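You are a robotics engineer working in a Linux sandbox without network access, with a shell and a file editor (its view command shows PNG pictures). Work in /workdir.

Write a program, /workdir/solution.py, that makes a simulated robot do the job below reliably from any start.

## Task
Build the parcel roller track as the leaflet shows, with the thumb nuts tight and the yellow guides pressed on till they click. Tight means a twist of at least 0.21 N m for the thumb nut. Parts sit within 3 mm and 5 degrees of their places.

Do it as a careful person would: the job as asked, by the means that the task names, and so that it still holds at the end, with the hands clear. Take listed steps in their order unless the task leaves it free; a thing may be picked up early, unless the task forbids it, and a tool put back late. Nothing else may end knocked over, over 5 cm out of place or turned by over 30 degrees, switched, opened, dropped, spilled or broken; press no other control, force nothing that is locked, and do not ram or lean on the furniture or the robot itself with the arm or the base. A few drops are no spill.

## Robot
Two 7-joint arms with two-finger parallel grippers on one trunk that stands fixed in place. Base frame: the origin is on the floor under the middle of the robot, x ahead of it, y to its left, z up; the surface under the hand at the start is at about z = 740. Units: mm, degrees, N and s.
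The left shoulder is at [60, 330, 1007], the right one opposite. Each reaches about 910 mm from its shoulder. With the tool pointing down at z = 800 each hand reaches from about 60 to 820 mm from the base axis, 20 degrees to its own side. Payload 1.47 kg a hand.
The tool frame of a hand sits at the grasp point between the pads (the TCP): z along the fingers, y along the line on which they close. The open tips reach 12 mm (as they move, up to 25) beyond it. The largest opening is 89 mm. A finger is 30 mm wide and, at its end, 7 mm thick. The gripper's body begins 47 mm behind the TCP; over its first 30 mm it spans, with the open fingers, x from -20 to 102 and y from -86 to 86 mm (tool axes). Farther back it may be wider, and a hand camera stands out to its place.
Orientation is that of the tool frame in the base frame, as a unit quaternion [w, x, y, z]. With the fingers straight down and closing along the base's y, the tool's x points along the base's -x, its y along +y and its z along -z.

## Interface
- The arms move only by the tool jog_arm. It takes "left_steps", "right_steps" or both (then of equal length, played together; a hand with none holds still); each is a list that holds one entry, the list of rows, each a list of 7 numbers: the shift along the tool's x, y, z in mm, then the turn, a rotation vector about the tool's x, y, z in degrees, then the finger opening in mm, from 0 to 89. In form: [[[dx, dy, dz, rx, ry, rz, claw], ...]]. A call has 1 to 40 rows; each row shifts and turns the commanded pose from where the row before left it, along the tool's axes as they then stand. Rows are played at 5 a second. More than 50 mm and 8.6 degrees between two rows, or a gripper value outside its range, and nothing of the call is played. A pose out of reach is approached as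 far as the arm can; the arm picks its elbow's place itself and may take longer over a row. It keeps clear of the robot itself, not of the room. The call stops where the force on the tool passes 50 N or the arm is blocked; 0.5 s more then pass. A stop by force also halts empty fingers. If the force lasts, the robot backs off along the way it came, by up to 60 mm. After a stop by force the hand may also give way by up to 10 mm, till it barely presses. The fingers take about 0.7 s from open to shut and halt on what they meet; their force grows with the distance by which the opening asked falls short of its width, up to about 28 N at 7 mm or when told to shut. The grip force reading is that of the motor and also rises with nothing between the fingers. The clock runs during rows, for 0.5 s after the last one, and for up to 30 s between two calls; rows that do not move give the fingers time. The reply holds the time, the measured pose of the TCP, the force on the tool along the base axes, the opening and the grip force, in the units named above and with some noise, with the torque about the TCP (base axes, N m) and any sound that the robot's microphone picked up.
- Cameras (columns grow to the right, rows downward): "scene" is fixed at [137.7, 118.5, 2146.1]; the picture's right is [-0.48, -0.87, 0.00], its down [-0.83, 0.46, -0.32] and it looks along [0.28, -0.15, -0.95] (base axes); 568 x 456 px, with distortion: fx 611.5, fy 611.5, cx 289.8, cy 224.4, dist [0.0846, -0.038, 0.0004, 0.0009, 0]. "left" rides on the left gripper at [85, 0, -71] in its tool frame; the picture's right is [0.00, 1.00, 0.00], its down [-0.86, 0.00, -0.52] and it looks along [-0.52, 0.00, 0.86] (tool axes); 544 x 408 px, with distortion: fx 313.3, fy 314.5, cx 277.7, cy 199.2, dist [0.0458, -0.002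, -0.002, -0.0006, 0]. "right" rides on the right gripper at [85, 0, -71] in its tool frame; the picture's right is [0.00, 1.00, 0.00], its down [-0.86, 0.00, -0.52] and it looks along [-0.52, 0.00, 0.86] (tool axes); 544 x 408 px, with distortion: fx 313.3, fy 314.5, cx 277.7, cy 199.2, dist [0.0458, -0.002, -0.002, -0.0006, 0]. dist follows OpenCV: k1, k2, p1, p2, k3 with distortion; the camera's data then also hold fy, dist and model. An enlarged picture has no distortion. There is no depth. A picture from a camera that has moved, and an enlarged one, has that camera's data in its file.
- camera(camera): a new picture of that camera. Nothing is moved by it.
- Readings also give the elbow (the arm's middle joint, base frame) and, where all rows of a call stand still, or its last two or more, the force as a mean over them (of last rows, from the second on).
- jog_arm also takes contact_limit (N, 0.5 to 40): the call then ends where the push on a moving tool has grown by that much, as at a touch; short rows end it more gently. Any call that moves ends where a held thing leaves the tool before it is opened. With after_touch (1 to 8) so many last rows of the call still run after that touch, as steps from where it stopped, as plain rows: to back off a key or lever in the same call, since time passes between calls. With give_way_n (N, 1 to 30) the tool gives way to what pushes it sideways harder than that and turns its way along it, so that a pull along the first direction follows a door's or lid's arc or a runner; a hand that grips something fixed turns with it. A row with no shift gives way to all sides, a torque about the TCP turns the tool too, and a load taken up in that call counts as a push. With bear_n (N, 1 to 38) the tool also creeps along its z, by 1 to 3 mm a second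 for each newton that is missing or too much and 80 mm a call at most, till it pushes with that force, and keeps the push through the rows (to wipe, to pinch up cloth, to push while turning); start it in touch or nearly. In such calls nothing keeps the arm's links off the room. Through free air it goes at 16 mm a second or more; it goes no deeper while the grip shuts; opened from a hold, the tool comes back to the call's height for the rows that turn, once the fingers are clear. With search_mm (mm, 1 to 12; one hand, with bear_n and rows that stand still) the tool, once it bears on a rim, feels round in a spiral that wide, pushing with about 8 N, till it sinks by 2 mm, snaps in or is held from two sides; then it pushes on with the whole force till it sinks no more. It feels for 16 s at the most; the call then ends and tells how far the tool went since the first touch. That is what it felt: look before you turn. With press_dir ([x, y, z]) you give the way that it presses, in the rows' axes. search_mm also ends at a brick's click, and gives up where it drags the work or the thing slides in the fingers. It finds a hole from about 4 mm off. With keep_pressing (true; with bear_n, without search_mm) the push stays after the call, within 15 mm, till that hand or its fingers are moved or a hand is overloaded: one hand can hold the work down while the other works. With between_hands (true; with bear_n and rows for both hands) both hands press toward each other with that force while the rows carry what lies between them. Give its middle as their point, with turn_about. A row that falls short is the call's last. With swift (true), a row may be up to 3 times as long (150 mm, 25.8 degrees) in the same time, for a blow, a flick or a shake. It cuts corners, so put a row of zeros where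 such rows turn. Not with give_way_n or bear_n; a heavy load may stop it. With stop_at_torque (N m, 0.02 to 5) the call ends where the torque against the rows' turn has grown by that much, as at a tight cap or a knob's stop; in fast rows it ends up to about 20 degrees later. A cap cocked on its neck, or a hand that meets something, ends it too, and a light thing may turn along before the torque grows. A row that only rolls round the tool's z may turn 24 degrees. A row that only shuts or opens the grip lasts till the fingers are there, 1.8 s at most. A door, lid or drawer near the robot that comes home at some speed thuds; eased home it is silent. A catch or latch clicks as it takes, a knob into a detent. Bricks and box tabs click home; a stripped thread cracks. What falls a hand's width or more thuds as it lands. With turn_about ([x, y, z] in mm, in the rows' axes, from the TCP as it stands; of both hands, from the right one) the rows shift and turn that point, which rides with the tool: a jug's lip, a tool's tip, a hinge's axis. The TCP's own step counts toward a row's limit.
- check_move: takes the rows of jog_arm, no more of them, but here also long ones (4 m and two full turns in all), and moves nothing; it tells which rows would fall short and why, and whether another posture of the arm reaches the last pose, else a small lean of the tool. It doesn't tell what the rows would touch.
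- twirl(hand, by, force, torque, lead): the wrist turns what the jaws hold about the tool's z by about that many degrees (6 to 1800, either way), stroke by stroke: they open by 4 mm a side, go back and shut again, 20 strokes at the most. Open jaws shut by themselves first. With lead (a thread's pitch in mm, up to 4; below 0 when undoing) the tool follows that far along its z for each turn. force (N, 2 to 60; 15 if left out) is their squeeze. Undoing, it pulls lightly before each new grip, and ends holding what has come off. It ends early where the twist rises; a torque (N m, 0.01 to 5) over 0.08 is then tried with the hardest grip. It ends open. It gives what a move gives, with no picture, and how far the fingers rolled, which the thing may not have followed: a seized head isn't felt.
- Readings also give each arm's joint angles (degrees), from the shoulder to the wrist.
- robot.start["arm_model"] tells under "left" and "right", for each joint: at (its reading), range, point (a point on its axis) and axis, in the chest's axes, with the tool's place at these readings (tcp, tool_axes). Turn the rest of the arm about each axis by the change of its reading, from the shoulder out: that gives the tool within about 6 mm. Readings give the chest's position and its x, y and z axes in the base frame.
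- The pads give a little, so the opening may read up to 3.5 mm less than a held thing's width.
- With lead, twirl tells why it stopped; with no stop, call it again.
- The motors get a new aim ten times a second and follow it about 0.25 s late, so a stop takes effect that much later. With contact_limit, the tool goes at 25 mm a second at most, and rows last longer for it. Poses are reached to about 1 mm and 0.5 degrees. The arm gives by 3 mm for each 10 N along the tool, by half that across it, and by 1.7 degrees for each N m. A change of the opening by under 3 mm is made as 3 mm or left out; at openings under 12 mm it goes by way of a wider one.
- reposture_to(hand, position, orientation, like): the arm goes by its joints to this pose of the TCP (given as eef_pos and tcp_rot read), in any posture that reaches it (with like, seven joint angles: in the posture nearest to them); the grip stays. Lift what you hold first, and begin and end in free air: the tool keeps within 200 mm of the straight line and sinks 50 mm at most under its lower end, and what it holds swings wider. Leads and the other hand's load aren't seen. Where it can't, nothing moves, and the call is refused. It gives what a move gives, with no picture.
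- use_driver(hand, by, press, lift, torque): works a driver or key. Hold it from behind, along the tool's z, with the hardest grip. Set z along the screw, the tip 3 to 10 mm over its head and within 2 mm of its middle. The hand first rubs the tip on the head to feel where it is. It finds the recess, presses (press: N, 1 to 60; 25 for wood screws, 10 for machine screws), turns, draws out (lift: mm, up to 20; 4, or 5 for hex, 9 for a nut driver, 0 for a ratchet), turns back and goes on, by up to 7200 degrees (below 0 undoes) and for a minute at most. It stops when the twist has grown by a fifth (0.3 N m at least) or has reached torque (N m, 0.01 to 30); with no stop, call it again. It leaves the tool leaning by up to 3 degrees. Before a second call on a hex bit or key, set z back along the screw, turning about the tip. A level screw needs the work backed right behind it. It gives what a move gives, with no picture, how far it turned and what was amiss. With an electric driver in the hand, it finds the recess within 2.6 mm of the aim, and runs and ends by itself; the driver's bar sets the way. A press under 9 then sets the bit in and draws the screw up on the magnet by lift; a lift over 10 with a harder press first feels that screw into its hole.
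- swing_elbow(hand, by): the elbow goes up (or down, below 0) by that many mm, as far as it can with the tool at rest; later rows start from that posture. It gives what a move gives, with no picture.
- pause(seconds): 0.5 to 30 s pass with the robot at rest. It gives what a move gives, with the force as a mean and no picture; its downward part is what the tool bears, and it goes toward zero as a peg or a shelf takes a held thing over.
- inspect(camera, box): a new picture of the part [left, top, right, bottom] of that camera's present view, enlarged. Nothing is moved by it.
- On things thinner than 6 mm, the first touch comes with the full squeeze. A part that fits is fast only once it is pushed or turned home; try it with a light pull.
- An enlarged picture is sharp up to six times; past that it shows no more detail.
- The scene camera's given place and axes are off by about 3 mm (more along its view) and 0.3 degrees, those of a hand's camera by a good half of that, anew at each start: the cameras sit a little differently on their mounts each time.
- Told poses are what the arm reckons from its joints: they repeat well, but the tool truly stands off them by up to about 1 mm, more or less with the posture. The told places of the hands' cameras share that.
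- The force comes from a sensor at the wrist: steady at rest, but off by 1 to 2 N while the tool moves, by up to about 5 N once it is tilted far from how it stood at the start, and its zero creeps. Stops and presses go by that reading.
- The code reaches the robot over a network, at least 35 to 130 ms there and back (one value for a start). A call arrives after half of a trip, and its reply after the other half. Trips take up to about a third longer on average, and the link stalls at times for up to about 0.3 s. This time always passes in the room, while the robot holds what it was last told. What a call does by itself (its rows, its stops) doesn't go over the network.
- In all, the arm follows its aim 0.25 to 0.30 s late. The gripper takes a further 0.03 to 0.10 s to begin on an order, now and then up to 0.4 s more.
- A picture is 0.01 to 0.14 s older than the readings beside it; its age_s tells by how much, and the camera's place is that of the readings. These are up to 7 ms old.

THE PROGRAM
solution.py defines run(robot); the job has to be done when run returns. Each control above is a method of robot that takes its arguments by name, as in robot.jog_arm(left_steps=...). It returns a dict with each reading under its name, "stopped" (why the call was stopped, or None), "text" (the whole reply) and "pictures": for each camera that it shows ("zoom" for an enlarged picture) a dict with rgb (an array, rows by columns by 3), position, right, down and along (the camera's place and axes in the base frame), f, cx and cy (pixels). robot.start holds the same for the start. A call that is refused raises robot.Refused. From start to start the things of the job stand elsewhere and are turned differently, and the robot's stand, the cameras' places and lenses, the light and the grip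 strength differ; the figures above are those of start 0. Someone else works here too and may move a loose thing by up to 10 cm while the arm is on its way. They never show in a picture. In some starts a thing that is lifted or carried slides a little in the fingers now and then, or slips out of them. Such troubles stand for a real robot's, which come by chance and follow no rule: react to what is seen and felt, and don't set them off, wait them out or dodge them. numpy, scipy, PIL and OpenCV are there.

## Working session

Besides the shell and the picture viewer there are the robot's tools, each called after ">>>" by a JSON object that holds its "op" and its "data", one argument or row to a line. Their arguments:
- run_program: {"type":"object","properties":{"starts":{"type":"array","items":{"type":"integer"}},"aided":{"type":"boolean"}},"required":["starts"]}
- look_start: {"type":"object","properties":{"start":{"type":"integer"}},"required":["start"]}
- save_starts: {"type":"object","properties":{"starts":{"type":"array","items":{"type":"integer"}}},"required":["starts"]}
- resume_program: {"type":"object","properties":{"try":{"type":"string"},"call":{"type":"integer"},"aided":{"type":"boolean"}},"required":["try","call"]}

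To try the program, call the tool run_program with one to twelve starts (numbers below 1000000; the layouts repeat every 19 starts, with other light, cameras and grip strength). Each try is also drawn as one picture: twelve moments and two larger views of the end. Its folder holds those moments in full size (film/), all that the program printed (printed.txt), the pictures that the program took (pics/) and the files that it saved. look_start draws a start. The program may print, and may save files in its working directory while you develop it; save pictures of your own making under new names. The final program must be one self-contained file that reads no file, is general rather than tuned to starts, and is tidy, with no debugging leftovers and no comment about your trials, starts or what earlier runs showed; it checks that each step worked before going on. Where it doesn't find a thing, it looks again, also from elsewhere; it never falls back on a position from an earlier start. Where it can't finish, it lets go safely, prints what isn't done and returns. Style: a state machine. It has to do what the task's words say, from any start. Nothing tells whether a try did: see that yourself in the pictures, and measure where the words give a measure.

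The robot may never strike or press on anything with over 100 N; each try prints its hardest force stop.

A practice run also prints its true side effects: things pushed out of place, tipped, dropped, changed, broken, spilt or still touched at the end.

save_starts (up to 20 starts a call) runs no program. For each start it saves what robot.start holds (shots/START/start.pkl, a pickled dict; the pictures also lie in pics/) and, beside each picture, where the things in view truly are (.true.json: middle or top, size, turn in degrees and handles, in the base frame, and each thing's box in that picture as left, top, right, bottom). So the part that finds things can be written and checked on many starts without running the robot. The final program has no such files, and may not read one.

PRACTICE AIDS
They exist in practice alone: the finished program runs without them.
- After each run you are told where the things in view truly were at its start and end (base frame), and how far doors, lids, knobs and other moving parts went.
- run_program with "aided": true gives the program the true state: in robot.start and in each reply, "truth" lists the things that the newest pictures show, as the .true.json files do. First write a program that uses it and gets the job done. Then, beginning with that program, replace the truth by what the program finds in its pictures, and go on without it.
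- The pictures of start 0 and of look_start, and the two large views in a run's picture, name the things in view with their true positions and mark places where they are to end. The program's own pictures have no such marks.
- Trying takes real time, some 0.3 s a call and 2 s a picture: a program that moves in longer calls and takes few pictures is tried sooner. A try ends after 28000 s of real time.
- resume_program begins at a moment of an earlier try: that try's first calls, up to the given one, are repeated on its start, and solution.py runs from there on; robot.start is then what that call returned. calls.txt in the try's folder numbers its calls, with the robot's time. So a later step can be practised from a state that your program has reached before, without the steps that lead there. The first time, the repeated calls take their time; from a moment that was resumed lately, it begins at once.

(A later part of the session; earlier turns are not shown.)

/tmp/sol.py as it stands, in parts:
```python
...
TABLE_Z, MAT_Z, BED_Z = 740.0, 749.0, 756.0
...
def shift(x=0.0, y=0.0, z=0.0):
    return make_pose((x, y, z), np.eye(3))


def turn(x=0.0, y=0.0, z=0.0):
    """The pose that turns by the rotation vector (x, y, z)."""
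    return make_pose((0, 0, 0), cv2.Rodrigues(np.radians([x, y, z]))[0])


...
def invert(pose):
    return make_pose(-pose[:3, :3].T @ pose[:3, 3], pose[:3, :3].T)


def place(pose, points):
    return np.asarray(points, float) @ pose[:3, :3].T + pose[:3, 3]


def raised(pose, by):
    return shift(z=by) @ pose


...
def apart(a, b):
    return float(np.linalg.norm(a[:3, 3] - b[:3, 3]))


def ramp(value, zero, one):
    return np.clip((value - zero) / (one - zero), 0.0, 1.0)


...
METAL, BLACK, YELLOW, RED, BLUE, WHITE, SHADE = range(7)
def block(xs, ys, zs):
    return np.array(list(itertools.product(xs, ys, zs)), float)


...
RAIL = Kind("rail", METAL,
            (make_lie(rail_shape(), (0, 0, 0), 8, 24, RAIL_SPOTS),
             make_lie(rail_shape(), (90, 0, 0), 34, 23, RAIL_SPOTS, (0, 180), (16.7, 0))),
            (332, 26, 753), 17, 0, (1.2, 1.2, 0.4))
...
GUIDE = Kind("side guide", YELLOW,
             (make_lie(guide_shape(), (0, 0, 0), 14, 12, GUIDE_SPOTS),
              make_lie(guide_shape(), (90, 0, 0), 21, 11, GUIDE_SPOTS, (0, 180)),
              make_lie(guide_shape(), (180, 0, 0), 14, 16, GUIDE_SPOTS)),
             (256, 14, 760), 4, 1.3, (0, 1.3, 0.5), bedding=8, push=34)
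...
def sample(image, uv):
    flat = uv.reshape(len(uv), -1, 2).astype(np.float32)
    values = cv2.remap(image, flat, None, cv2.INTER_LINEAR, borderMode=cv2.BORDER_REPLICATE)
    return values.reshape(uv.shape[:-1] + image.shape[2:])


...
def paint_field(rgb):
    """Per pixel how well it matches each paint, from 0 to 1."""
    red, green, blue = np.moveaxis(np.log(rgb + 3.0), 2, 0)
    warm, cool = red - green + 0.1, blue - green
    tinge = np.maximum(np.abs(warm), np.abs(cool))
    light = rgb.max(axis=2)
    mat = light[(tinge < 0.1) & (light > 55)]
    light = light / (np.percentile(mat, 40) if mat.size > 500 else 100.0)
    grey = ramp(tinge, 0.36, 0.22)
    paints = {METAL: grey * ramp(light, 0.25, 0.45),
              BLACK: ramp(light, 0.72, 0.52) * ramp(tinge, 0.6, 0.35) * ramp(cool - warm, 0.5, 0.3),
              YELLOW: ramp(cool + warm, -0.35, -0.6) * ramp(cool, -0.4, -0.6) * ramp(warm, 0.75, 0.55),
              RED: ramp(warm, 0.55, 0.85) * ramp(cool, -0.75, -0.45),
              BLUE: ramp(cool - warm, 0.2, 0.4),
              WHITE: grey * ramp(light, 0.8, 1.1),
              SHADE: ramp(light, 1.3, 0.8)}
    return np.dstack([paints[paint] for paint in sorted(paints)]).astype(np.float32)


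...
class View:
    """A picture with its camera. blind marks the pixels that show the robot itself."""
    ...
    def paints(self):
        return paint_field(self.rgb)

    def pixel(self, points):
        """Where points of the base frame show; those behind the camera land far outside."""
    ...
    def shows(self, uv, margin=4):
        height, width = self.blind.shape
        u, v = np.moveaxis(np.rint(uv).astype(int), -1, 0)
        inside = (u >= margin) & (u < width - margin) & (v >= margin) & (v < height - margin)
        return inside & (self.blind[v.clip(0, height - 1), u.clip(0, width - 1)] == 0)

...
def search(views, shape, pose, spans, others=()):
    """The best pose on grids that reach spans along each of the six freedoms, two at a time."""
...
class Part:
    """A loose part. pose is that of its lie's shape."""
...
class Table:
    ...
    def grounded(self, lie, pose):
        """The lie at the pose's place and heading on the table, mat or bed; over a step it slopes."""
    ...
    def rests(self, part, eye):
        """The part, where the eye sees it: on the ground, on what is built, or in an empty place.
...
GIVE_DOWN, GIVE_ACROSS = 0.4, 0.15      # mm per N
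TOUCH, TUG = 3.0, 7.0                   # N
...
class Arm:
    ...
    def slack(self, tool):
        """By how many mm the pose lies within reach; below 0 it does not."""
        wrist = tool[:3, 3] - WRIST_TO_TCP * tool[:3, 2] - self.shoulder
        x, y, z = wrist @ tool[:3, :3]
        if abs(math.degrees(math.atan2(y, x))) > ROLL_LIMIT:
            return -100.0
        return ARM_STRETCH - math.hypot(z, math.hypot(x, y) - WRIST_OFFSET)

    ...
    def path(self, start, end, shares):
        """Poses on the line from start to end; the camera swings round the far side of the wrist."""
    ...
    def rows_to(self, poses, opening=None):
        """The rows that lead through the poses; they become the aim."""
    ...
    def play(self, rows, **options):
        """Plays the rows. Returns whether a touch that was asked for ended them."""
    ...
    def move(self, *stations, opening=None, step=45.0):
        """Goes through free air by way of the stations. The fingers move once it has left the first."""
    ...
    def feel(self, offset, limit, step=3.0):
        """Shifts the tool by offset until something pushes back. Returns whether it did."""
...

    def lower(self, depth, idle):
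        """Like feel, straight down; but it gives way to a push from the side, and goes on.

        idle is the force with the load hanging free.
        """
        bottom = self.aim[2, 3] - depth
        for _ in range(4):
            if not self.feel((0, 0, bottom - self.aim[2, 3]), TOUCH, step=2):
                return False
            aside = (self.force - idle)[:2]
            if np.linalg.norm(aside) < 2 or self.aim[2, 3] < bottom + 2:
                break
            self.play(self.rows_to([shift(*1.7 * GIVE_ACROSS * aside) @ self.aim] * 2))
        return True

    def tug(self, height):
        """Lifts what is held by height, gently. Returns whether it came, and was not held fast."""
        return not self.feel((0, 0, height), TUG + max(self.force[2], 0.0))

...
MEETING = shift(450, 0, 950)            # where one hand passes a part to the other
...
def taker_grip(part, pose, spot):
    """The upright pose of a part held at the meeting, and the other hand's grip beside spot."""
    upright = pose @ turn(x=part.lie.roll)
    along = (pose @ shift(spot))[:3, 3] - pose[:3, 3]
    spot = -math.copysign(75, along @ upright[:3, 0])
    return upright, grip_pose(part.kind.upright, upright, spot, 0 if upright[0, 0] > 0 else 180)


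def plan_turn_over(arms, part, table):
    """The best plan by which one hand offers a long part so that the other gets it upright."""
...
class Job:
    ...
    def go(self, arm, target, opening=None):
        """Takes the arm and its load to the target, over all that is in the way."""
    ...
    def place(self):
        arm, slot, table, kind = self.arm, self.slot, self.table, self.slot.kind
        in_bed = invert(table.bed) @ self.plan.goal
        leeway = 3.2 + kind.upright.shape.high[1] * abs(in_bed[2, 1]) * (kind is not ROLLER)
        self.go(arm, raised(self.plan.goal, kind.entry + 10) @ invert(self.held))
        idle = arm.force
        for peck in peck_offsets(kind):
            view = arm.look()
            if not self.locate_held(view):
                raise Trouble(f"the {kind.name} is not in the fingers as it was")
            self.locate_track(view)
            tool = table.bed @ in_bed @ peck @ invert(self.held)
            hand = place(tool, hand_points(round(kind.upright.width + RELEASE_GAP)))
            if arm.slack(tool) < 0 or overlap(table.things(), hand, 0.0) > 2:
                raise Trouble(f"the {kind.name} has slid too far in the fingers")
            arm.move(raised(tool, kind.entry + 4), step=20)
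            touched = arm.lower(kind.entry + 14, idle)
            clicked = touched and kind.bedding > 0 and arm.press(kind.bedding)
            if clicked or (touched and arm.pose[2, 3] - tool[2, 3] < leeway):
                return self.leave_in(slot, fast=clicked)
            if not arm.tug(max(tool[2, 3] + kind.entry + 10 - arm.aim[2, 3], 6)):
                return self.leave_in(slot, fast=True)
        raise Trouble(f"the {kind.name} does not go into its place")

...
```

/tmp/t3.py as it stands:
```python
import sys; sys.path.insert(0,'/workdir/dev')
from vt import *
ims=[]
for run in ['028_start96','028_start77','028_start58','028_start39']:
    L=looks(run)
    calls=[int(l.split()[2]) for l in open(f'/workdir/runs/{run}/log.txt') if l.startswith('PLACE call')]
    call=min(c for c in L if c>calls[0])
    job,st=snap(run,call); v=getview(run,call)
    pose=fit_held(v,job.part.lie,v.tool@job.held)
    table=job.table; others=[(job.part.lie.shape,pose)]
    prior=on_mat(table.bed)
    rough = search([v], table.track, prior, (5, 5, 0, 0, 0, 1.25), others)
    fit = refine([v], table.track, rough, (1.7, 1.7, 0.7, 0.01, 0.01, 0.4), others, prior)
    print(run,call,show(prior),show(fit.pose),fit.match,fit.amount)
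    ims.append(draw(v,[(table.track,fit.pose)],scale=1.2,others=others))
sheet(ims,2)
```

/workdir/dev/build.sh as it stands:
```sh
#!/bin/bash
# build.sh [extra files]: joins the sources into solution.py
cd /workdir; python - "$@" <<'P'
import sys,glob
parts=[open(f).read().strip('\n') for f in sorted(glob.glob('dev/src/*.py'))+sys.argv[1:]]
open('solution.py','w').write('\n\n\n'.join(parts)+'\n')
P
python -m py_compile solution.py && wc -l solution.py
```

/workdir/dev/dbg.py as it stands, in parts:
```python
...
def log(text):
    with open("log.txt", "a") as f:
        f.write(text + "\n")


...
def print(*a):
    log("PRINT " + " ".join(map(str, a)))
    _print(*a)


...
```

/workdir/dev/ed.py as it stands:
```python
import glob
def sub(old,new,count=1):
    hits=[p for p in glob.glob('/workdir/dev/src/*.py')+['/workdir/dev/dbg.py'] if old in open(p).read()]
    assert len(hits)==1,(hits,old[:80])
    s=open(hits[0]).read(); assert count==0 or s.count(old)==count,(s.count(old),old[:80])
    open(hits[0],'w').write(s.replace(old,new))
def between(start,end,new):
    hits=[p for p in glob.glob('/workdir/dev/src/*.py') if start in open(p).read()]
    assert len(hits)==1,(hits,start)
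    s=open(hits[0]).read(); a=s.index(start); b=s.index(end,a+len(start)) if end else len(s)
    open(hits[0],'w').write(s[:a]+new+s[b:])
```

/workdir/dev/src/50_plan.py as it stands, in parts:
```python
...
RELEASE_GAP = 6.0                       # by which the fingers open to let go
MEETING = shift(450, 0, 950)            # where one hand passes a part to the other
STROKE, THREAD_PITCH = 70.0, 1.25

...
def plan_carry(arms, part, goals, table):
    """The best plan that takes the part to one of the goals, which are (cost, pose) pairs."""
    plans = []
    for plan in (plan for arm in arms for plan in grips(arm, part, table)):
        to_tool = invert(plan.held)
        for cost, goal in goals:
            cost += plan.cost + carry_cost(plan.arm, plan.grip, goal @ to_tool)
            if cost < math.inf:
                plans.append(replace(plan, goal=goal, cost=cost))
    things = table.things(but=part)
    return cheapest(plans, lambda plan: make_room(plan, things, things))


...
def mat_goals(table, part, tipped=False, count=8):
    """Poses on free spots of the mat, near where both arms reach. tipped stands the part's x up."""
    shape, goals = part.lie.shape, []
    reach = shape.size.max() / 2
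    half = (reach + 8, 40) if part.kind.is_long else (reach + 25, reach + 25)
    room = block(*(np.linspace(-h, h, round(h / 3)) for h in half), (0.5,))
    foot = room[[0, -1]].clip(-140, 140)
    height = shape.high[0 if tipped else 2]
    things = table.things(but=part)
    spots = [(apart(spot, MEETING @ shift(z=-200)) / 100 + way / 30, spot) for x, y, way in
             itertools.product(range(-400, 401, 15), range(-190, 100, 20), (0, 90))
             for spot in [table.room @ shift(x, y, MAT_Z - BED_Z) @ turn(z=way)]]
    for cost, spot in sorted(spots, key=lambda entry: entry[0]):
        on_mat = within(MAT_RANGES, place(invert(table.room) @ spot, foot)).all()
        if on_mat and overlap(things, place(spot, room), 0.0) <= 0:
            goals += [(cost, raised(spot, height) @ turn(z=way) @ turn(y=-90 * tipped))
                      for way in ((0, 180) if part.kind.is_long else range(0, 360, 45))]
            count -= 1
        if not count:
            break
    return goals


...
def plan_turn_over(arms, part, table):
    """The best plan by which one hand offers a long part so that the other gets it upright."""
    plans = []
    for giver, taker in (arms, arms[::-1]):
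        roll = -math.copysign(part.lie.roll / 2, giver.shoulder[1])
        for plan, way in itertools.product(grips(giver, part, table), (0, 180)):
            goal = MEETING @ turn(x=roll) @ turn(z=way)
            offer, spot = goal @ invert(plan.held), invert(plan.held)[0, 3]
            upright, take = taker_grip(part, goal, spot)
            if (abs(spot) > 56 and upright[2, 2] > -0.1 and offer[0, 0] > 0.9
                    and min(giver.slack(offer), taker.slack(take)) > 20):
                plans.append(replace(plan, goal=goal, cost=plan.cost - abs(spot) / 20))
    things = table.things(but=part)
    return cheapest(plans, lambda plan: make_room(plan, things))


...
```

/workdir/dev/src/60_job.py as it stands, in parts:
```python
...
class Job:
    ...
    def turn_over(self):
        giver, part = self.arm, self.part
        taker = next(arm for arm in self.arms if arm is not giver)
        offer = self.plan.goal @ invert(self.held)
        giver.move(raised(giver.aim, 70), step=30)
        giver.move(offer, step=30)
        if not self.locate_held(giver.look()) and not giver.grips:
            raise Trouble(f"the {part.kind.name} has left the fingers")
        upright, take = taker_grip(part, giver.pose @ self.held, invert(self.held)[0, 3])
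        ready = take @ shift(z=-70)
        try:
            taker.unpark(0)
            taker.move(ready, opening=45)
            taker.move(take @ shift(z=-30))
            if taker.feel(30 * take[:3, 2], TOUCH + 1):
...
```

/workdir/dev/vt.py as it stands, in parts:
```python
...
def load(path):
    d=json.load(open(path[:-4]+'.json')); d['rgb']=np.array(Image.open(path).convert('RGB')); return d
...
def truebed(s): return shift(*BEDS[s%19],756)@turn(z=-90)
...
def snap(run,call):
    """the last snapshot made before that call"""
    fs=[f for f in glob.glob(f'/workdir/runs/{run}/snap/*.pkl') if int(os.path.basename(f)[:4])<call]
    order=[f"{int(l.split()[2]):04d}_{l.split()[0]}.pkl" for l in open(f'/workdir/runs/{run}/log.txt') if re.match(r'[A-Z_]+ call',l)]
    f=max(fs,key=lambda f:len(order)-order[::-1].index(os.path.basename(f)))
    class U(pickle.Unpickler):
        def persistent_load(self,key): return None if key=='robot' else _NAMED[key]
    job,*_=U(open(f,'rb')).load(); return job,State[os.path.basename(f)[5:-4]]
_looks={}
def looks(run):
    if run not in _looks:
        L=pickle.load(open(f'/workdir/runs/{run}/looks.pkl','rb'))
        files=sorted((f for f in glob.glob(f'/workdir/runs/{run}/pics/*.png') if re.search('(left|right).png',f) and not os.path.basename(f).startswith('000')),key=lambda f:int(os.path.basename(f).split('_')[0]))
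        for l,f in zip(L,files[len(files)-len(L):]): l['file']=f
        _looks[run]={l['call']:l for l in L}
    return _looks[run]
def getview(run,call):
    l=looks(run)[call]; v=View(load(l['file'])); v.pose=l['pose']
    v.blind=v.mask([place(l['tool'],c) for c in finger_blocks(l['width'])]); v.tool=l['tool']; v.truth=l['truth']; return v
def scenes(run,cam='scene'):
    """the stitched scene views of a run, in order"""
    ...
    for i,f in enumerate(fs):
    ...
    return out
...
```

View /workdir/view/a.png

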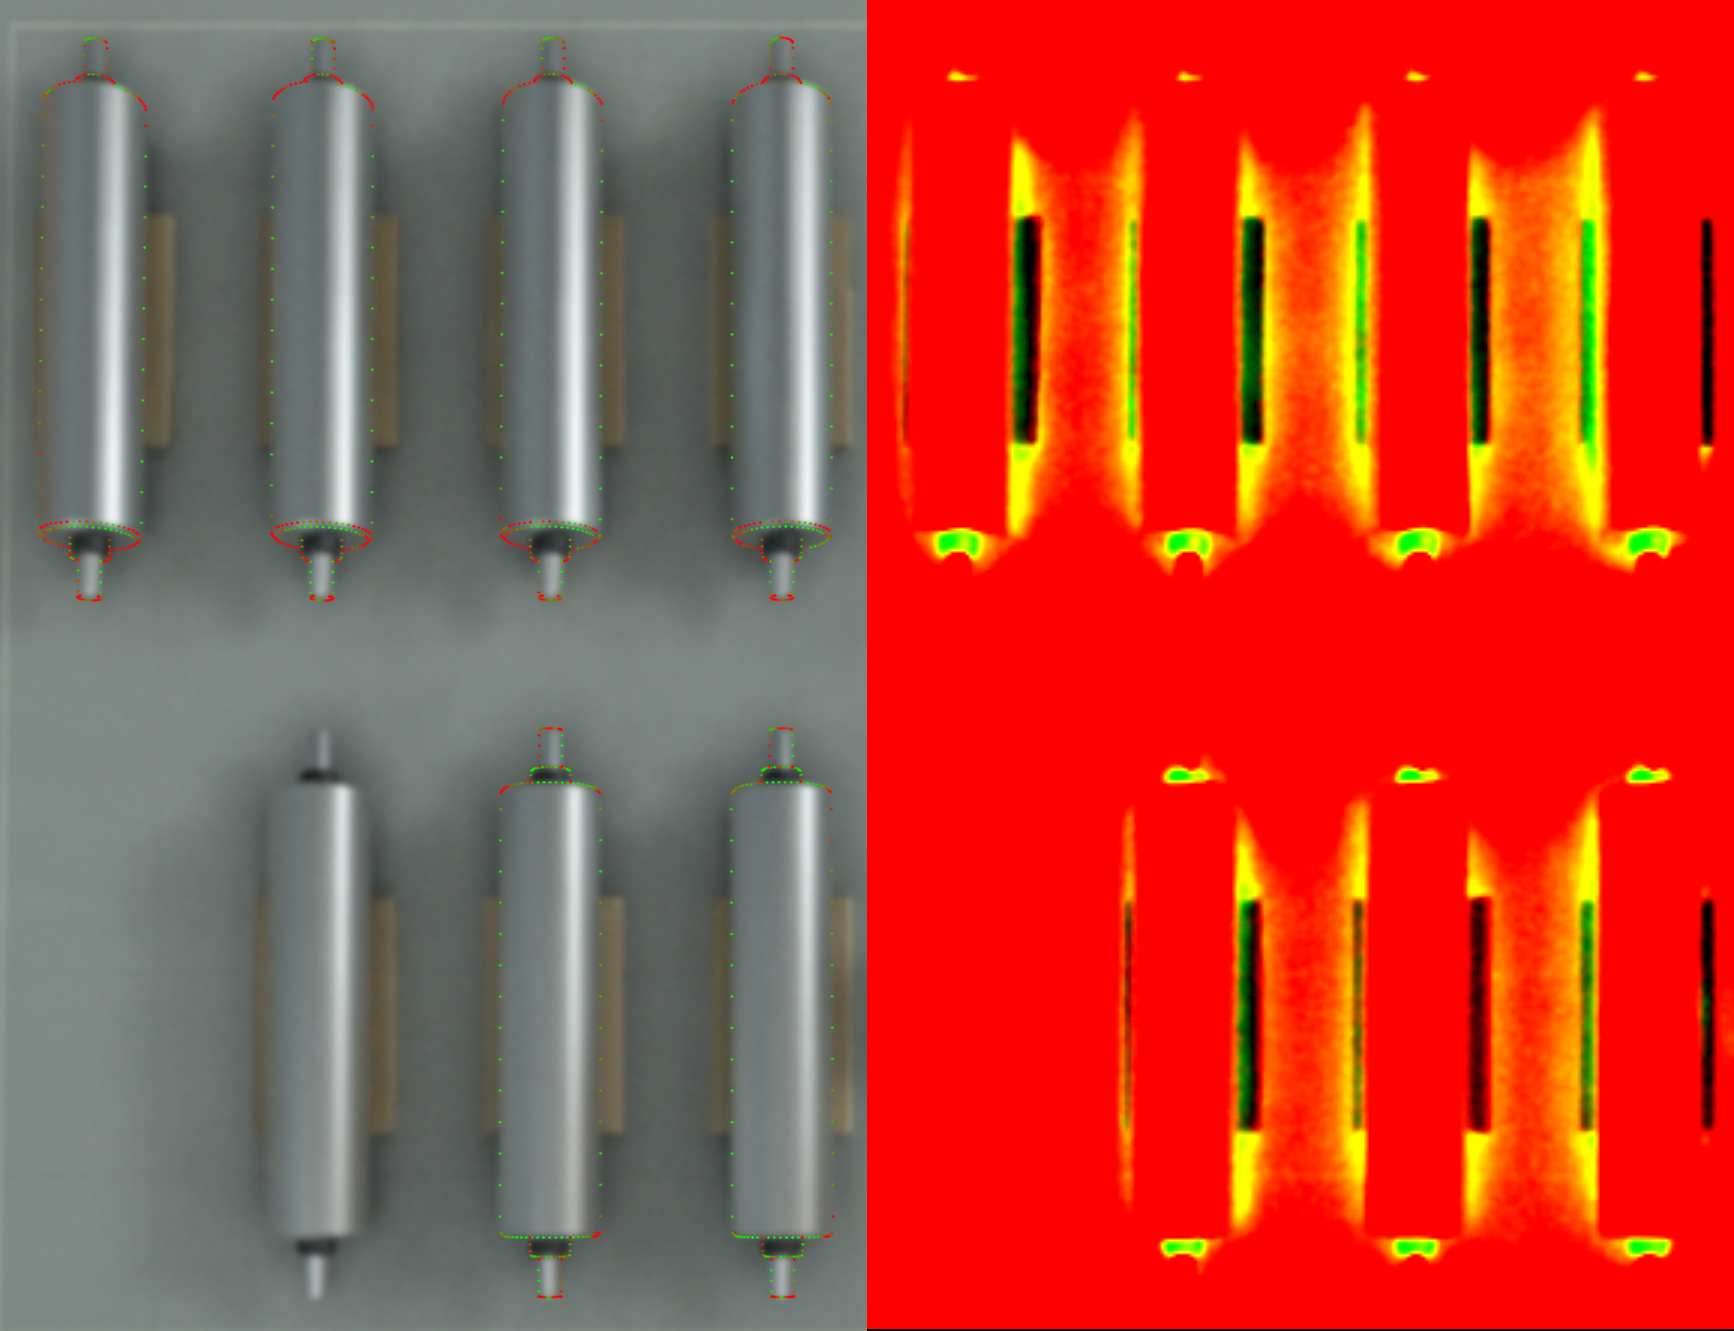

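```bash
cd /workdir/dev && ls ../runs/028_start77/pics | grep png | tr '\n' ' ' | cut -c1-900; python - <<'P'
import pickle
print([(l['call'],l['pic'],l['side']) for l in pickle.load(open('/workdir/runs/028_start77/looks.pkl','rb'))])
P
```

```text
000_left.png 000_right.png 000_scene.png 007_left.png 009_left.png 011_left.png 018_right.png 020_right.png 022_right.png 028_right.png 029_zoom.png 030_zoom.png 031_zoom.png 032_zoom.png 033_zoom.png 034_zoom.png 035_zoom.png 036_zoom.png 037_zoom.png 042_right.png 047_right.png 048_zoom.png 049_zoom.png 050_zoom.png 051_zoom.png 052_zoom.png 053_zoom.png 054_zoom.png 055_zoom.png 057_zoom.png 060_left.png 061_zoom.png 063_zoom.png 064_zoom.png 065_zoom.png 066_zoom.png 067_zoom.png 068_zoom.png 069_zoom.png 070_zoom.png 075_left.png 078_left.png 086_left.png 092_left.png 099_right.png 102_right.png 115_right.png 120_right.png 121_zoom.png 122_zoom.png 123_zoom.png 124_zoom.png 125_zoom.png 126_zoom.png 127_zoom.png 128_zoom.png 129_zoom.png 132_left.png 133_zoom.png 134_zoom.png 135_zoom.png 136_zoom.png 137_zoom.png 138_zoom.png 139_zoom.png 141_zoom.png 142_zoom.png 147_right.png 150
[(35, 17, 'right'), (64, 38, 'left'), (66, 39, 'left'), (72, 40, 'left'), (77, 41, 'left'), (82, 42, 'right'), (84, 43, 'right'), (95, 44, 'right'), (124, 65, 'right'), (126, 66, 'right'), (132, 67, 'right'), (137, 68, 'right')]
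```

```bash
cd /workdir/dev && python - <<'P'
s=open('vt.py').read()
a=s.index("        files=sorted((f for f in glob.glob(f'/workdir/runs/{run}/pics/*.png') if re.search('(left|right).png',f)")
b=s.index("        _looks[run]={")
s=s[:a]+"""        files=sorted((f for f in glob.glob(f'/workdir/runs/{run}/pics/*.png') if not os.path.basename(f).startswith('000')),key=lambda f:int(os.path.basename(f).split('_')[0]))
        skip=len(files)-max(l['pic'] for l in L) if len(files)<max(l['pic'] for l in L) else 0
        for l in L: l['file']=files[l['pic']-1+skip]
"""+s[b:]
open('vt.py','w').write(s)
P
python /tmp/t3.py
```

```text
028_start96 72 [734.53  30.95 756.     0.     0.   -89.96] [734.83  29.67 755.88   0.    -0.   -89.95] 0.2821564538642436 25.014392514463918
028_start77 72 [734.65  29.31 756.     0.     0.   -89.97] [734.55  29.3  755.93   0.    -0.   -89.99] 0.365529748587213 25.01398761459781
028_start58 72 [734.93  31.08 756.     0.     0.   -89.99] [734.76  29.25 755.87   0.    -0.   -90.  ] 0.44655844618901536 26.01366743327648
028_start39 72 [735.7   29.68 756.     0.     0.   -90.08] [735.05  28.84 756.35   0.    -0.   -90.07] 0.7109089902558751 38.082913878074685
```

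View /workdir/view/a.png

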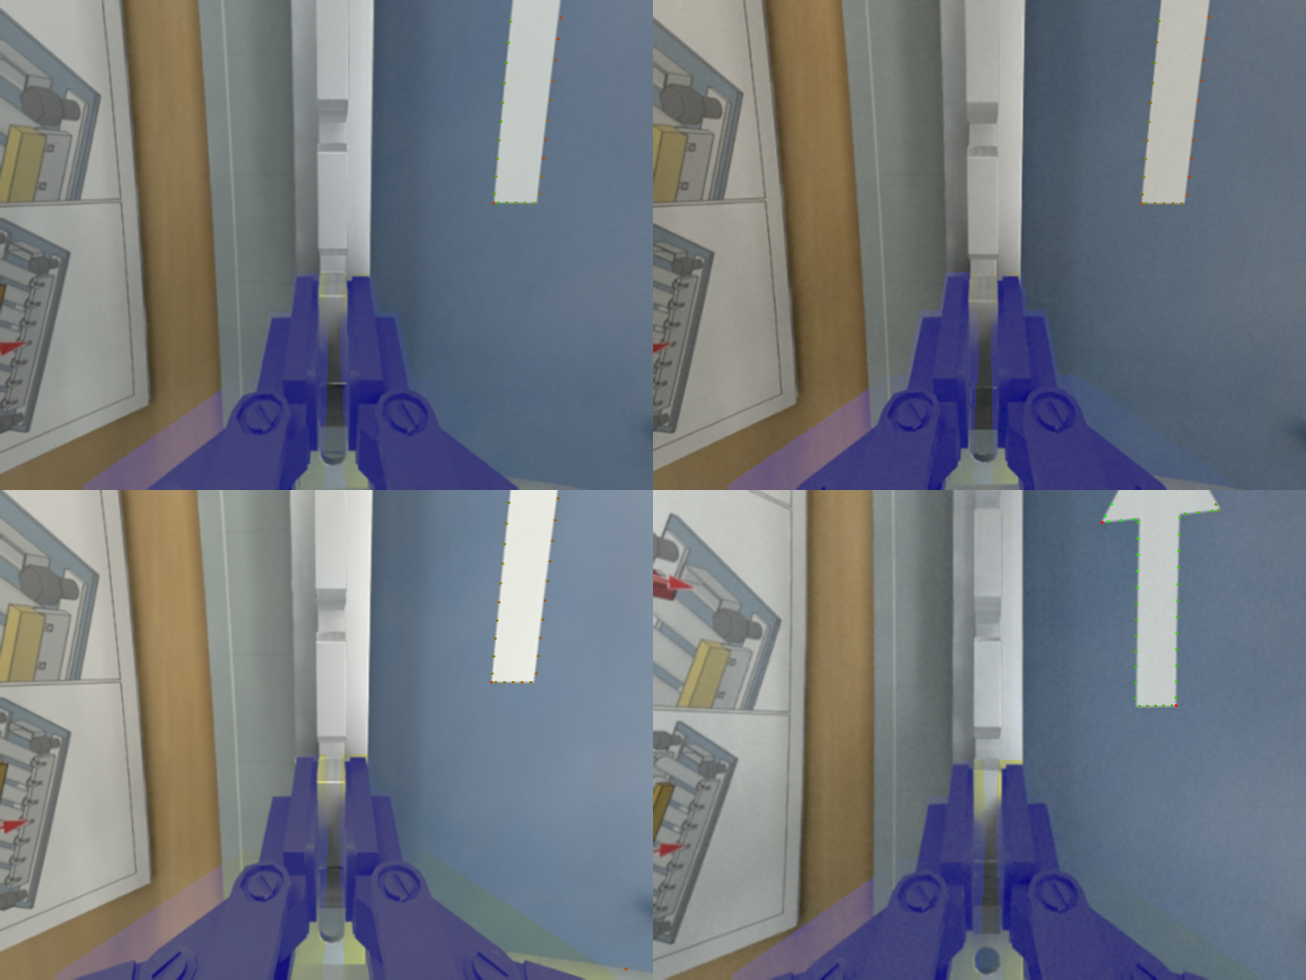

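```bash
cd /workdir/dev && cat > /tmp/t4.py <<'P'
import sys; sys.path.insert(0,'/workdir/dev')
from vt import *
for run in ['028_start96','028_start77','028_start58','028_start39']:
    v=getview(run,72)
    for name,p in (('arrow',(735,60,756)),('bed',(752,60,756)),('bed',(718,60,756))):
        u,w=v.pixel(np.array(p,float)).round().astype(int)
        print(run,name,v.rgb[w,u],v.paints[w,u])
P
python /tmp/t4.py; cat reall.py
```

```text
028_start96 arrow [176.15 182.1  178.08] [1. 0. 0. 0. 0. 1. 0.]
028_start96 bed [59.73 77.82 98.78] [0.92 0.   0.   0.   0.92 0.61 0.6 ]
028_start96 bed [ 64.6   81.91 103.24] [0.97 0.   0.   0.   0.76 0.78 0.51]
028_start77 arrow [165.82 166.97 155.8 ] [1. 0. 0. 0. 0. 1. 0.]
028_start77 bed [56.69 69.12 87.25] [0.97 0.   0.   0.   0.57 0.95 0.41]
028_start77 bed [63.14 77.8  92.87] [1.   0.   0.   0.   0.36 1.   0.27]
028_start58 arrow [223.23 225.4  214.67] [1. 0. 0. 0. 0. 1. 0.]
028_start58 bed [ 78.51  97.92 121.53] [1.   0.   0.   0.   0.62 0.92 0.45]
028_start58 bed [ 85.2  106.04 130.02] [1.   0.   0.   0.   0.55 1.   0.3 ]
028_start39 arrow [175.24 182.98 180.96] [1. 0. 0. 0. 0. 1. 0.]
028_start39 bed [ 60.39  79.43 101.84] [0.85 0.   0.   0.   1.   0.33 0.77]
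028_start39 bed [ 66.05  83.78 106.02] [0.94 0.   0.   0.   0.78 0.48 0.69]
# every hand-camera look of the runs again, offline, against the truth; prints statistics
import sys,time,collections; sys.path.insert(0,'/workdir/dev')
from vt import *
import sol
F=[]; old=sol.refine
def rf(*a,**k):
    r=old(*a,**k); F.append(r); return r
sol.refine=rf
B=[]; ob=sol.best_fit
def bf(*a):
    r=ob(*a); B.append(r[1]); return r
sol.best_fit=bf
S=collections.defaultdict(list)
def truth(v,k,pose):
    tr=min((t for t in v.truth if NM[k.name]==t['name']),key=lambda t:math.dist(t['centre'],pose[:3,3]),default=None)
    return np.full(3,np.nan) if tr is None else (pose[:3,3]-tr['centre'])@levelled(pose)[:3,:3]
what=sys.argv[1].split(','); kinds=sys.argv[2].split(',')
for run in sys.argv[3:]:
  q=None
  for c in looks(run):
    job,state=snap(run,c)
    if state.name not in what or job.slot is None or not any(n in job.slot.kind.name for n in kinds): continue
    if job.troubles>7 or (job.troubles>1 and run<"023"): break
    v=getview(run,c); T=job.table; k=job.slot.kind; key=(state.name,k.name); tag=(run[4:],c)
    T.track=T.built(RAIL,ROLLER)
    qq=Rotation.from_matrix(v.tool[:3,:3]).as_quat()
    job.arm.reading={**job.arm.reading,job.arm.side+'_eef_pos':v.tool[:3,3],job.arm.side+'_tcp_rot':[qq[3],*qq[:3]]}
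    if state is State.LOOK:
        p,f=fit_best(v,k,look_alikes(k,job.part.pose),T,True); q=sol.fit_closely([v],p,T); cu=v
        S[key].append((tag,B[-1].match,*truth(v,k,q.pose)))
    elif state is State.APPROACH and q is not None:
        shape=q.lie.shape; f=refine([v],shape,search([v],shape,q.pose,(5,5,0,0,0,2),T.assembly()),(3,*LEVEL_SPREAD[1:]),T.assembly())
        q=sol.fit_closely([cu,v],replace(q,pose=f.pose),T); S[key].append((tag,B[-1].match,*truth(v,k,q.pose)))
    elif state is State.PLACE:
        F.clear(); ok=job.locate_held(v); S[key].append((tag,max(f.match for f in F),*truth(v,k,v.tool@job.held)))
        b=T.bed
        try: job.locate_track(v)
        except Trouble: pass
        S[('track',k.name)].append((tag,F[-1].match,*untwist(invert(b)@T.bed)[:3]))
    elif state is State.REVIEW:
        b=T.bed
        try: job.locate_track(v)
        except Trouble: pass
        S[('trackR',k.name)].append((tag,F[-1].match,*untwist(invert(b)@T.bed)[:3]))
    elif state is State.CHECK:
        b=T.bed
        try: job.locate_track(v)
        except Trouble: pass
        S[('trackC',k.name)].append((tag,F[-1].match,*untwist(invert(b)@T.bed)[:3]))
        F.clear(); r=job.locate_laid(v,job.slot)
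        S[key].append((tag,max(f.match for f in F),*(truth(v,k,T.bed@r) if r is not None else [np.nan]*3)))
for key in sorted(S):
    A=np.array([r[1:] for r in S[key]]); worst=np.nanargmax(np.nan_to_num(np.abs(A[:,1:]).max(1),nan=99))
    print(f'{key[0]:8s} {key[1]:10s} n={len(A):3d} match',np.percentile(A[:,0],[0,10,50]).round(2),'rms',np.sqrt(np.nanmean(A[:,1:]**2,0)).round(2),'mean',np.nanmean(A[:,1:],0).round(2),'worst',S[key][worst][0],A[worst].round(1))
    if os.environ.get('V'):
        for r in S[key]: print('    ',r[0],np.round(r[1:],2))
```

```bash
cd /workdir/dev && cat > /tmp/t5.py <<'P'
import sys; sys.path.insert(0,'/workdir/dev')
from vt import *
rows=[]
seen=set()
for d in sorted(glob.glob('/workdir/runs/02[5-8]_*')):
    run=os.path.basename(d); s=int(run.split('start')[1])
    if s in seen: continue
    seen.add(s)
    L=pickle.load(open(d+'/over.pkl','rb')); S=scenes(run,'(left|right)')
    done=set()
    for l,fs in zip(L,S):
        if l['side'] in done: continue
        done.add(l['side'])
        v=View(load(fs[0])); v.pose=l['pose']; bed=truebed(s)
        def col(pts):
            uv=v.pixel(place(bed,pts)); uv=uv[v.shows(uv)]
            c=np.median(sample(v.rgb,uv[:,None])[:,0],0); r,g,b=np.log(c+3); return np.array([c.max(),r-g+.1,b-g])
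        B=col(block(np.arange(-120,121,10),(-60,-40,40,60),(0,))); A=col(block(np.arange(-50,30,5),(0,),(0,))); M=col(block(np.arange(-300,300,10),(105,),(-7,)))
        rows.append((s,l['side'][0],*B,B[2]-B[1],*A,A[2]-A[1],*M))
A=np.array([r[2:] for r in rows])
print(len(A),'bed light warm cool c-w | arrow light warm cool c-w | mat light warm cool')
for q in (0,5,50,95,100): print(q,np.percentile(A,q,axis=0))
print(A.std(0))
print([(r[0],r[1],round(r[5],2)) for r in sorted(rows,key=lambda r:r[5])[:6]])
P
python /tmp/t5.py
```

```text
42 bed light warm cool c-w | arrow light warm cool c-w | mat light warm cool
0 [ 58.32  -0.32   0.2    0.37 119.45  -0.01  -0.11  -0.19  80.39  -0.06  -0.1 ]
5 [ 63.26  -0.3    0.22   0.38 125.91  -0.    -0.08  -0.16  85.77  -0.05  -0.07]
50 [ 84.07  -0.24   0.29   0.51 157.8    0.04  -0.01  -0.05 106.9   -0.01  -0.01]
95 [105.86  -0.15   0.34   0.64 197.85   0.09   0.02   0.01 138.81   0.05   0.03]
100 [120.24  -0.15   0.36   0.64 231.75   0.11   0.04   0.02 154.79   0.07   0.04]
[13.62  0.05  0.04  0.08 23.78  0.03  0.03  0.06 16.91  0.03  0.04]
[(8, 'l', np.float32(0.37)), (77, 'l', np.float32(0.37)), (29, 'l', np.float32(0.38)), (31, 'l', np.float32(0.38)), (58, 'l', np.float32(0.39)), (16, 'l', np.float32(0.39))]
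```

```bash
cd /workdir/dev && python reall.py PLACE,REVIEW rail,nut,roller,guide,stop 027_start26 027_start4 027_start11 028_start96 028_start77 028_start58 2>&1 | grep track; cat > /tmp/e3.py <<'P'
import sys; sys.path.insert(0,'/workdir/dev')
from ed import *
sub('''              BLUE: ramp(cool - warm, 0.2, 0.4),
              WHITE: grey * ramp(light, 0.8, 1.1),''','''              BLUE: ramp(cool - warm, 0.16, 0.34),
              WHITE: grey * ramp(light, 0.8, 1.1) * ramp(cool - warm, 0.25, 0.12),''')
between('    def lower(self, depth, idle):','    def tug(','''    def lower(self, level, idle):
        """Lowers what is held till it rests below level or sinks no further. Returns whether it rests.

        It gives way to pushes from the side; idle is the force with the load hanging free.
        """
        for _ in range(8):
            height = self.aim[2, 3]
            if not self.feel((0, 0, level - 13 - height), TOUCH, step=2):
                return False
            aside = (self.force - idle)[:2]
            if np.linalg.norm(aside) > 0.8:
                self.play(self.rows_to([shift(*2 * GIVE_ACROSS * aside) @ self.aim] * 2))
            if not level < self.aim[2, 3] < height - 1.2:
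                break
        return True

''')
sub("touched = arm.lower(kind.entry + 14, idle)","touched = arm.lower(tool[2, 3] + leeway, idle)")
sub('''        self.go(arm, raised(self.plan.goal, kind.entry + 10) @ invert(self.held))''','''        droop = 0.1 * abs(invert(self.held)[0, 3])
        self.go(arm, raised(self.plan.goal, kind.entry + 10 + droop) @ invert(self.held))''')
P
python /tmp/e3.py; echo; python reall.py PLACE,REVIEW rail,nut,roller,guide,stop 027_start26 027_start4 027_start11 028_start96 028_start77 028_start58 2>&1 | grep track
```

```text
track    end stop   n=  3 match [0.48 0.49 0.49] rms [0.24 0.68 0.14] mean [-0.09  0.6   0.07] worst ('start26', 524) [ 0.5 -0.2  1.   0.2]
track    rail       n= 12 match [0.28 0.37 0.68] rms [0.78 0.29 0.56] mean [ 0.19 -0.02  0.15] worst ('start58', 72) [ 0.4  1.8 -0.2 -0.5]
track    roller     n= 21 match [0.43 0.48 0.54] rms [0.22 0.37 0.68] mean [0.02 0.2  0.22] worst ('start11', 285) [0.6 0.1 0.  1.9]
track    side guide n=  6 match [0.45 0.46 0.53] rms [0.5  0.54 0.33] mean [ 0.15 -0.32 -0.12] worst ('start4', 480) [0.6 0.9 0.3 0.3]
track    thumb nut  n= 12 match [0.58 0.6  0.66] rms [0.3  0.76 0.45] mean [-0.07  0.26  0.27] worst ('start26', 228) [ 0.7  0.1  1.2 -0.1]
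trackR   end stop   n=  3 match [0.61 0.61 0.62] rms [0.12 0.37 0.73] mean [ 0.05 -0.36  0.57] worst ('start11', 483) [ 0.6  0.  -0.4  1.2]
trackR   rail       n=  3 match [0.62 0.62 0.63] rms [0.3  0.42 0.31] mean [-0.17 -0.41 -0.25] worst ('start11', 94) [ 0.6 -0.3 -0.5 -0.5]
trackR   roller     n=  3 match [0.58 0.59 0.63] rms [0.26 0.33 0.08] mean [0.1  0.01 0.08] worst ('start11', 352) [ 0.7  0.4 -0.4  0.1]
trackR   side guide n=  3 match [0.62 0.62 0.63] rms [0.69 0.55 0.35] mean [-0.24 -0.46 -0.12] worst ('start11', 445) [ 0.6 -1.  -0.7 -0.3]
trackR   thumb nut  n=  3 match [0.6  0.62 0.67] rms [0.63 0.53 0.58] mean [ 0.03 -0.51  0.22] worst ('start11', 239) [ 0.7  0.9 -0.7  0.9]

track    end stop   n=  3 match [0.49 0.49 0.49] rms [0.24 0.66 0.12] mean [-0.11  0.59  0.04] worst ('start26', 524) [ 0.5 -0.2  0.9  0.2]
track    rail       n= 12 match [0.51 0.67 0.74] rms [0.78 0.38 0.58] mean [0.19 0.08 0.12] worst ('start58', 72) [ 0.7  1.8  0.  -0.7]
track    roller     n= 21 match [0.43 0.48 0.54] rms [0.23 0.37 0.67] mean [0.02 0.2  0.22] worst ('start11', 285) [0.6 0.1 0.  2. ]
track    side guide n=  6 match [0.45 0.46 0.53] rms [0.5  0.54 0.33] mean [ 0.15 -0.32 -0.12] worst ('start4', 480) [0.6 0.9 0.3 0.3]
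track    thumb nut  n= 12 match [0.6  0.61 0.66] rms [0.3  0.75 0.45] mean [-0.07  0.26  0.27] worst ('start26', 228) [ 0.7  0.1  1.2 -0.2]
trackR   end stop   n=  3 match [0.61 0.62 0.63] rms [0.13 0.37 0.72] mean [ 0.05 -0.36  0.56] worst ('start11', 483) [ 0.6  0.  -0.4  1.2]
trackR   rail       n=  3 match [0.63 0.63 0.63] rms [0.31 0.42 0.31] mean [-0.17 -0.41 -0.26] worst ('start11', 94) [ 0.6 -0.3 -0.5 -0.5]
trackR   roller     n=  3 match [0.58 0.59 0.63] rms [0.26 0.33 0.08] mean [0.1  0.01 0.08] worst ('start11', 352) [ 0.7  0.4 -0.4  0.1]
trackR   side guide n=  3 match [0.62 0.63 0.63] rms [0.69 0.55 0.35] mean [-0.24 -0.47 -0.13] worst ('start11', 445) [ 0.6 -1.  -0.7 -0.3]
trackR   thumb nut  n=  3 match [0.61 0.63 0.67] rms [0.63 0.53 0.58] mean [ 0.02 -0.51  0.22] worst ('start11', 239) [ 0.7  0.9 -0.7  0.9]
```

```bash
cd /workdir/dev && cat > /tmp/t6.py <<'P'
import sys; sys.path.insert(0,'/workdir/dev')
from vt import *
import sol
job,st=snap('028_start39',64)
T=job.table
T.loose=[]
for kind,lie in ((GUIDE,1),(GUIDE,2),(RAIL,1)):
  for at in (shift(620,-300)@turn(z=10),shift(560,0)@turn(z=80),shift(700,350)@turn(z=140)):
    part=Part(kind,kind.lies[lie],T.grounded(kind.lies[lie],at)); T.loose=[part]
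    out=[]
    for x,z in ((450,950),(520,950),(560,950),(600,950),(560,910),(600,910),(640,910)):
        sol.MEETING=shift(x,0,z)
        p=plan_turn_over(job.arms,part,T)
        if p:
            offer=p.goal@invert(p.held); _,take=taker_grip(part,p.goal,invert(p.held)[0,3]); taker=[a for a in job.arms if a is not p.arm][0]
            out.append(f'{p.arm.side[0]}{p.cost:.1f}({p.arm.slack(offer):.0f},{taker.slack(take):.0f})')
        else: out.append('-')
    print(kind.name,lie,at[:2,3],out)
P
python /tmp/t6.py; grep -n "TURN_OVER call" -A32 ../runs/027_start11/log.txt | cut -c1-170 | head -48
```

```text
side guide 1 [ 620. -300.] ['-', '-', '-', '-', '-', '-', '-']
side guide 1 [560.   0.] ['l1.0(212,347)', 'l1.0(147,285)', 'l1.0(109,249)', 'l1.0(71,213)', 'l1.0(117,259)', 'l1.0(78,221)', 'l1.0(40,184)']
side guide 1 [700. 350.] ['l1.3(212,347)', 'l1.3(147,285)', 'l1.3(109,249)', 'l1.3(71,213)', 'l1.3(117,259)', 'l1.3(78,221)', 'l1.3(40,184)']
side guide 2 [ 620. -300.] ['r0.2(242,389)', 'r0.2(174,321)', 'r0.2(134,282)', 'r0.2(95,243)', 'r0.2(129,275)', 'r0.2(90,236)', 'r0.2(50,198)']
side guide 2 [560.   0.] ['r0.5(242,389)', 'r0.5(174,321)', 'r0.5(134,282)', 'r0.5(95,243)', 'r0.5(129,275)', 'r0.5(90,236)', 'r0.5(50,198)']
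side guide 2 [700. 350.] ['l0.5(388,243)', 'l0.5(320,174)', 'l0.5(281,135)', 'l0.5(242,95)', 'l0.5(274,129)', 'l0.5(236,90)', 'l0.5(197,51)']
rail 1 [ 620. -300.] ['-', '-', '-', '-', '-', '-', '-']
rail 1 [560.   0.] ['l3.7(104,346)', 'l3.7(37,285)', 'l3.9(36,249)', 'l4.0(273,71)', 'l3.9(43,258)', 'l4.0(279,78)', 'l4.0(243,39)']
rail 1 [700. 350.] ['l3.9(104,346)', 'l3.9(37,285)', 'l4.1(36,249)', 'l4.6(133,212)', 'l4.1(43,258)', 'l4.6(138,221)', 'l4.6(100,183)']
629:TURN_OVER call 393 t=954 cpu=66 slot 15 side guide
630-   #394 t=955.4 jog_arm r n=5  p=[630.6, -548.3, 852.0] F=[0.2, -0.1, -0.7] T=[0.03, 0.05, -0.02] w=13.7  
631-   #395 t=960.6 jog_arm r n=23  p=[375.5, -18.2, 948.8] F=[-1.0, 2.1, -0.1] T=[-0.03, 0.11, -0.21] w=13.7  
632-   #396 camera right
633-  held [0.32] change [-0.0, -0.7, 0.0, 0.0, 0.0, 0.0] pose [450.5, 0.4, 948.1, 90.0, -0.0, 0.2]
634-   #397 t=962.4 reposture_to l n=0  p=[540.8, 329.1, 959.2] F=[-0.5, -0.2, -0.4] T=[0.01, -0.07, -0.01] w=88.4  
635-   #398 t=966.1 jog_arm l n=15  p=[526.3, 93.9, 948.6] F=[-0.4, 0.5, -0.2] T=[-0.05, 0.07, -0.03] w=88.4  
636-   #399 t=967.5 jog_arm l n=4  p=[525.2, 53.3, 948.3] F=[-0.4, 0.5, -0.5] T=[-0.1, 0.07, -0.03] w=45.2  
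637-   #400 t=970.4 jog_arm l n=11 {'contact_limit': 4.0} p=[525.5, 24.1, 948.2] F=[-0.6, 0.5, -0.2] T=[-0.06, 0.06, 0.0] w=45.2  
638-   #401 t=971.8 jog_arm l n=2  p=[525.4, 23.9, 948.4] F=[-0.9, 0.6, 1.8] T=[-0.11, 0.17, -0.04] w=13.7  
639-   #402 t=973.2 jog_arm r n=2  p=[375.7, -19.0, 949.6] F=[-1.4, 2.2, 0.1] T=[0.04, 0.08, -0.26] w=50.0  
640-   #403 t=977.6 jog_arm r n=19  p=[540.7, -330.1, 960.4] F=[0.0, -0.1, 0.2] T=[0.03, -0.02, 0.0] w=50.0  
641-   #404 t=980.0 reposture_to r n=0  p=[261.3, -520.0, 999.9] F=[0.0, -0.2, 0.1] T=[0.04, -0.01, -0.01] w=50.0  
642-SET_DOWN call 404 t=980 cpu=67 slot 15 side guide
643-   #405 t=981.4 jog_arm l n=4 {'contact_limit': np.float64(8.8)} p=[525.9, 24.0, 959.8] F=[-0.6, 0.4, -1.0] T=[-0.08, 0.03, 0.0] w=13.7  
644-   #406 t=986.9 jog_arm l n=23  p=[495.2, -73.8, 808.1] F=[-0.4, -0.1, -0.7] T=[-0.03, -0.07, 0.0] w=13.7  
645-   #407 camera left
646-  held [0.45] change [-1.6, -0.4, -0.0, 0.0, 0.0, 0.1] pose [495.0, 2.7, 784.6, 0.0, -0.2, -90.1]
647-   #408 t=988.0 jog_arm l n=2  p=[495.3, -75.3, 790.7] F=[-0.4, -0.1, -0.9] T=[-0.03, -0.06, -0.01] w=13.7  
648-   #409 t=989.9 jog_arm l n=10 {'contact_limit': 3.0} p=[495.7, -75.3, 782.9] F=[-0.7, 0.1, -0.1] T=[-0.06, -0.09, -0.01] w=13.7 stopped in row 6 (left hand): the for
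649-   #410 t=991.1 jog_arm l n=2  p=[495.8, -75.3, 782.9] F=[-0.5, -0.2, -0.3] T=[0.03, -0.08, 0.0] w=19.6  
650-   #411 t=992.5 jog_arm l n=4  p=[494.9, -75.5, 827.9] F=[-0.5, 0.0, -0.3] T=[0.0, -0.07, -0.02] w=19.6  
651-CHOOSE call 411 t=992 cpu=67 slot 15 side guide
652-LOOK call 411 t=992 cpu=67 slot 15 side guide
653-  plan PLACE right cost 4.8 open 34 tool-in-part [-75.0, 0.0, 23.0, 180.0, 0.0, 180.0] grip [495.1, 76.2, 782.5, 180.0, 0.0, 89.8] goal [617.6, -69.5, 796.9, 0.0, 0.0
654-   #412 t=995.2 jog_arm l n=9  p=[411.0, 3.2, 959.2] F=[-0.5, -0.1, -0.3] T=[0.01, -0.07, -0.02] w=88.4  
655-   #413 t=997.7 reposture_to l n=0  p=[260.1, 519.5, 999.4] F=[-0.5, -0.2, -0.3] T=[0.03, -0.06, -0.01] w=88.4  
656-   #414 t=999.7 reposture_to r n=0  p=[443.7, -40.1, 959.7] F=[0.0, 0.3, -0.2] T=[-0.02, -0.02, -0.01] w=50.0  
657-   #415 t=1002.1 jog_arm r n=5  p=[482.0, -11.3, 916.1] F=[0.0, 0.1, -0.1] T=[0.0, -0.01, -0.02] w=88.7  
658-   #416 camera right
659-  closely side guide lie 0 match 0.44/62 [495.7, -0.3, 759.5, -0.0, 0.0, -90.3] from [495.7, -0.3, 759.5, -0.0, 0.0, -90.4]
660-APPROACH call 416 t=1002 cpu=68 slot 15 side guide
661-  plan PLACE right cost 4.3 open 34 tool-in-part [-75.0, 0.0, 23.0, 180.0, 0.0, 180.0] grip [496.2, 74.7, 782.5, 180.0, -0.0, 89.7] goal [617.6, -69.5, 796.9, 0.0, 0.
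```

```bash
cd /workdir/dev && cat > /tmp/e4.py <<'P'
import sys; sys.path.insert(0,'/workdir/dev')
from ed import *
sub('''MEETING = shift(450, 0, 950)            # where one hand passes a part to the other
''','''MIDWAY = shift(450, 0, MAT_Z)           # where both arms reach well
''')
sub("apart(spot, MEETING @ shift(z=-200))","apart(spot, MIDWAY)")
sub('''    plans = []
    for giver, taker in (arms, arms[::-1]):''','''    plans, meeting = [], shift(np.clip(table.room[0, 3] - 130, 480, 600), 0, 950)
    for giver, taker in (arms, arms[::-1]):''')
sub("goal = MEETING @ turn","goal = meeting @ turn")
sub("        giver.move(offer, step=30)\n","        self.go(giver, offer)\n")
P
python /tmp/e4.py; echo '{"troubles":9,"clock":1900}' > conf.json && ./build.sh dev/dbg.py
```

```text
2264 solution.py
```

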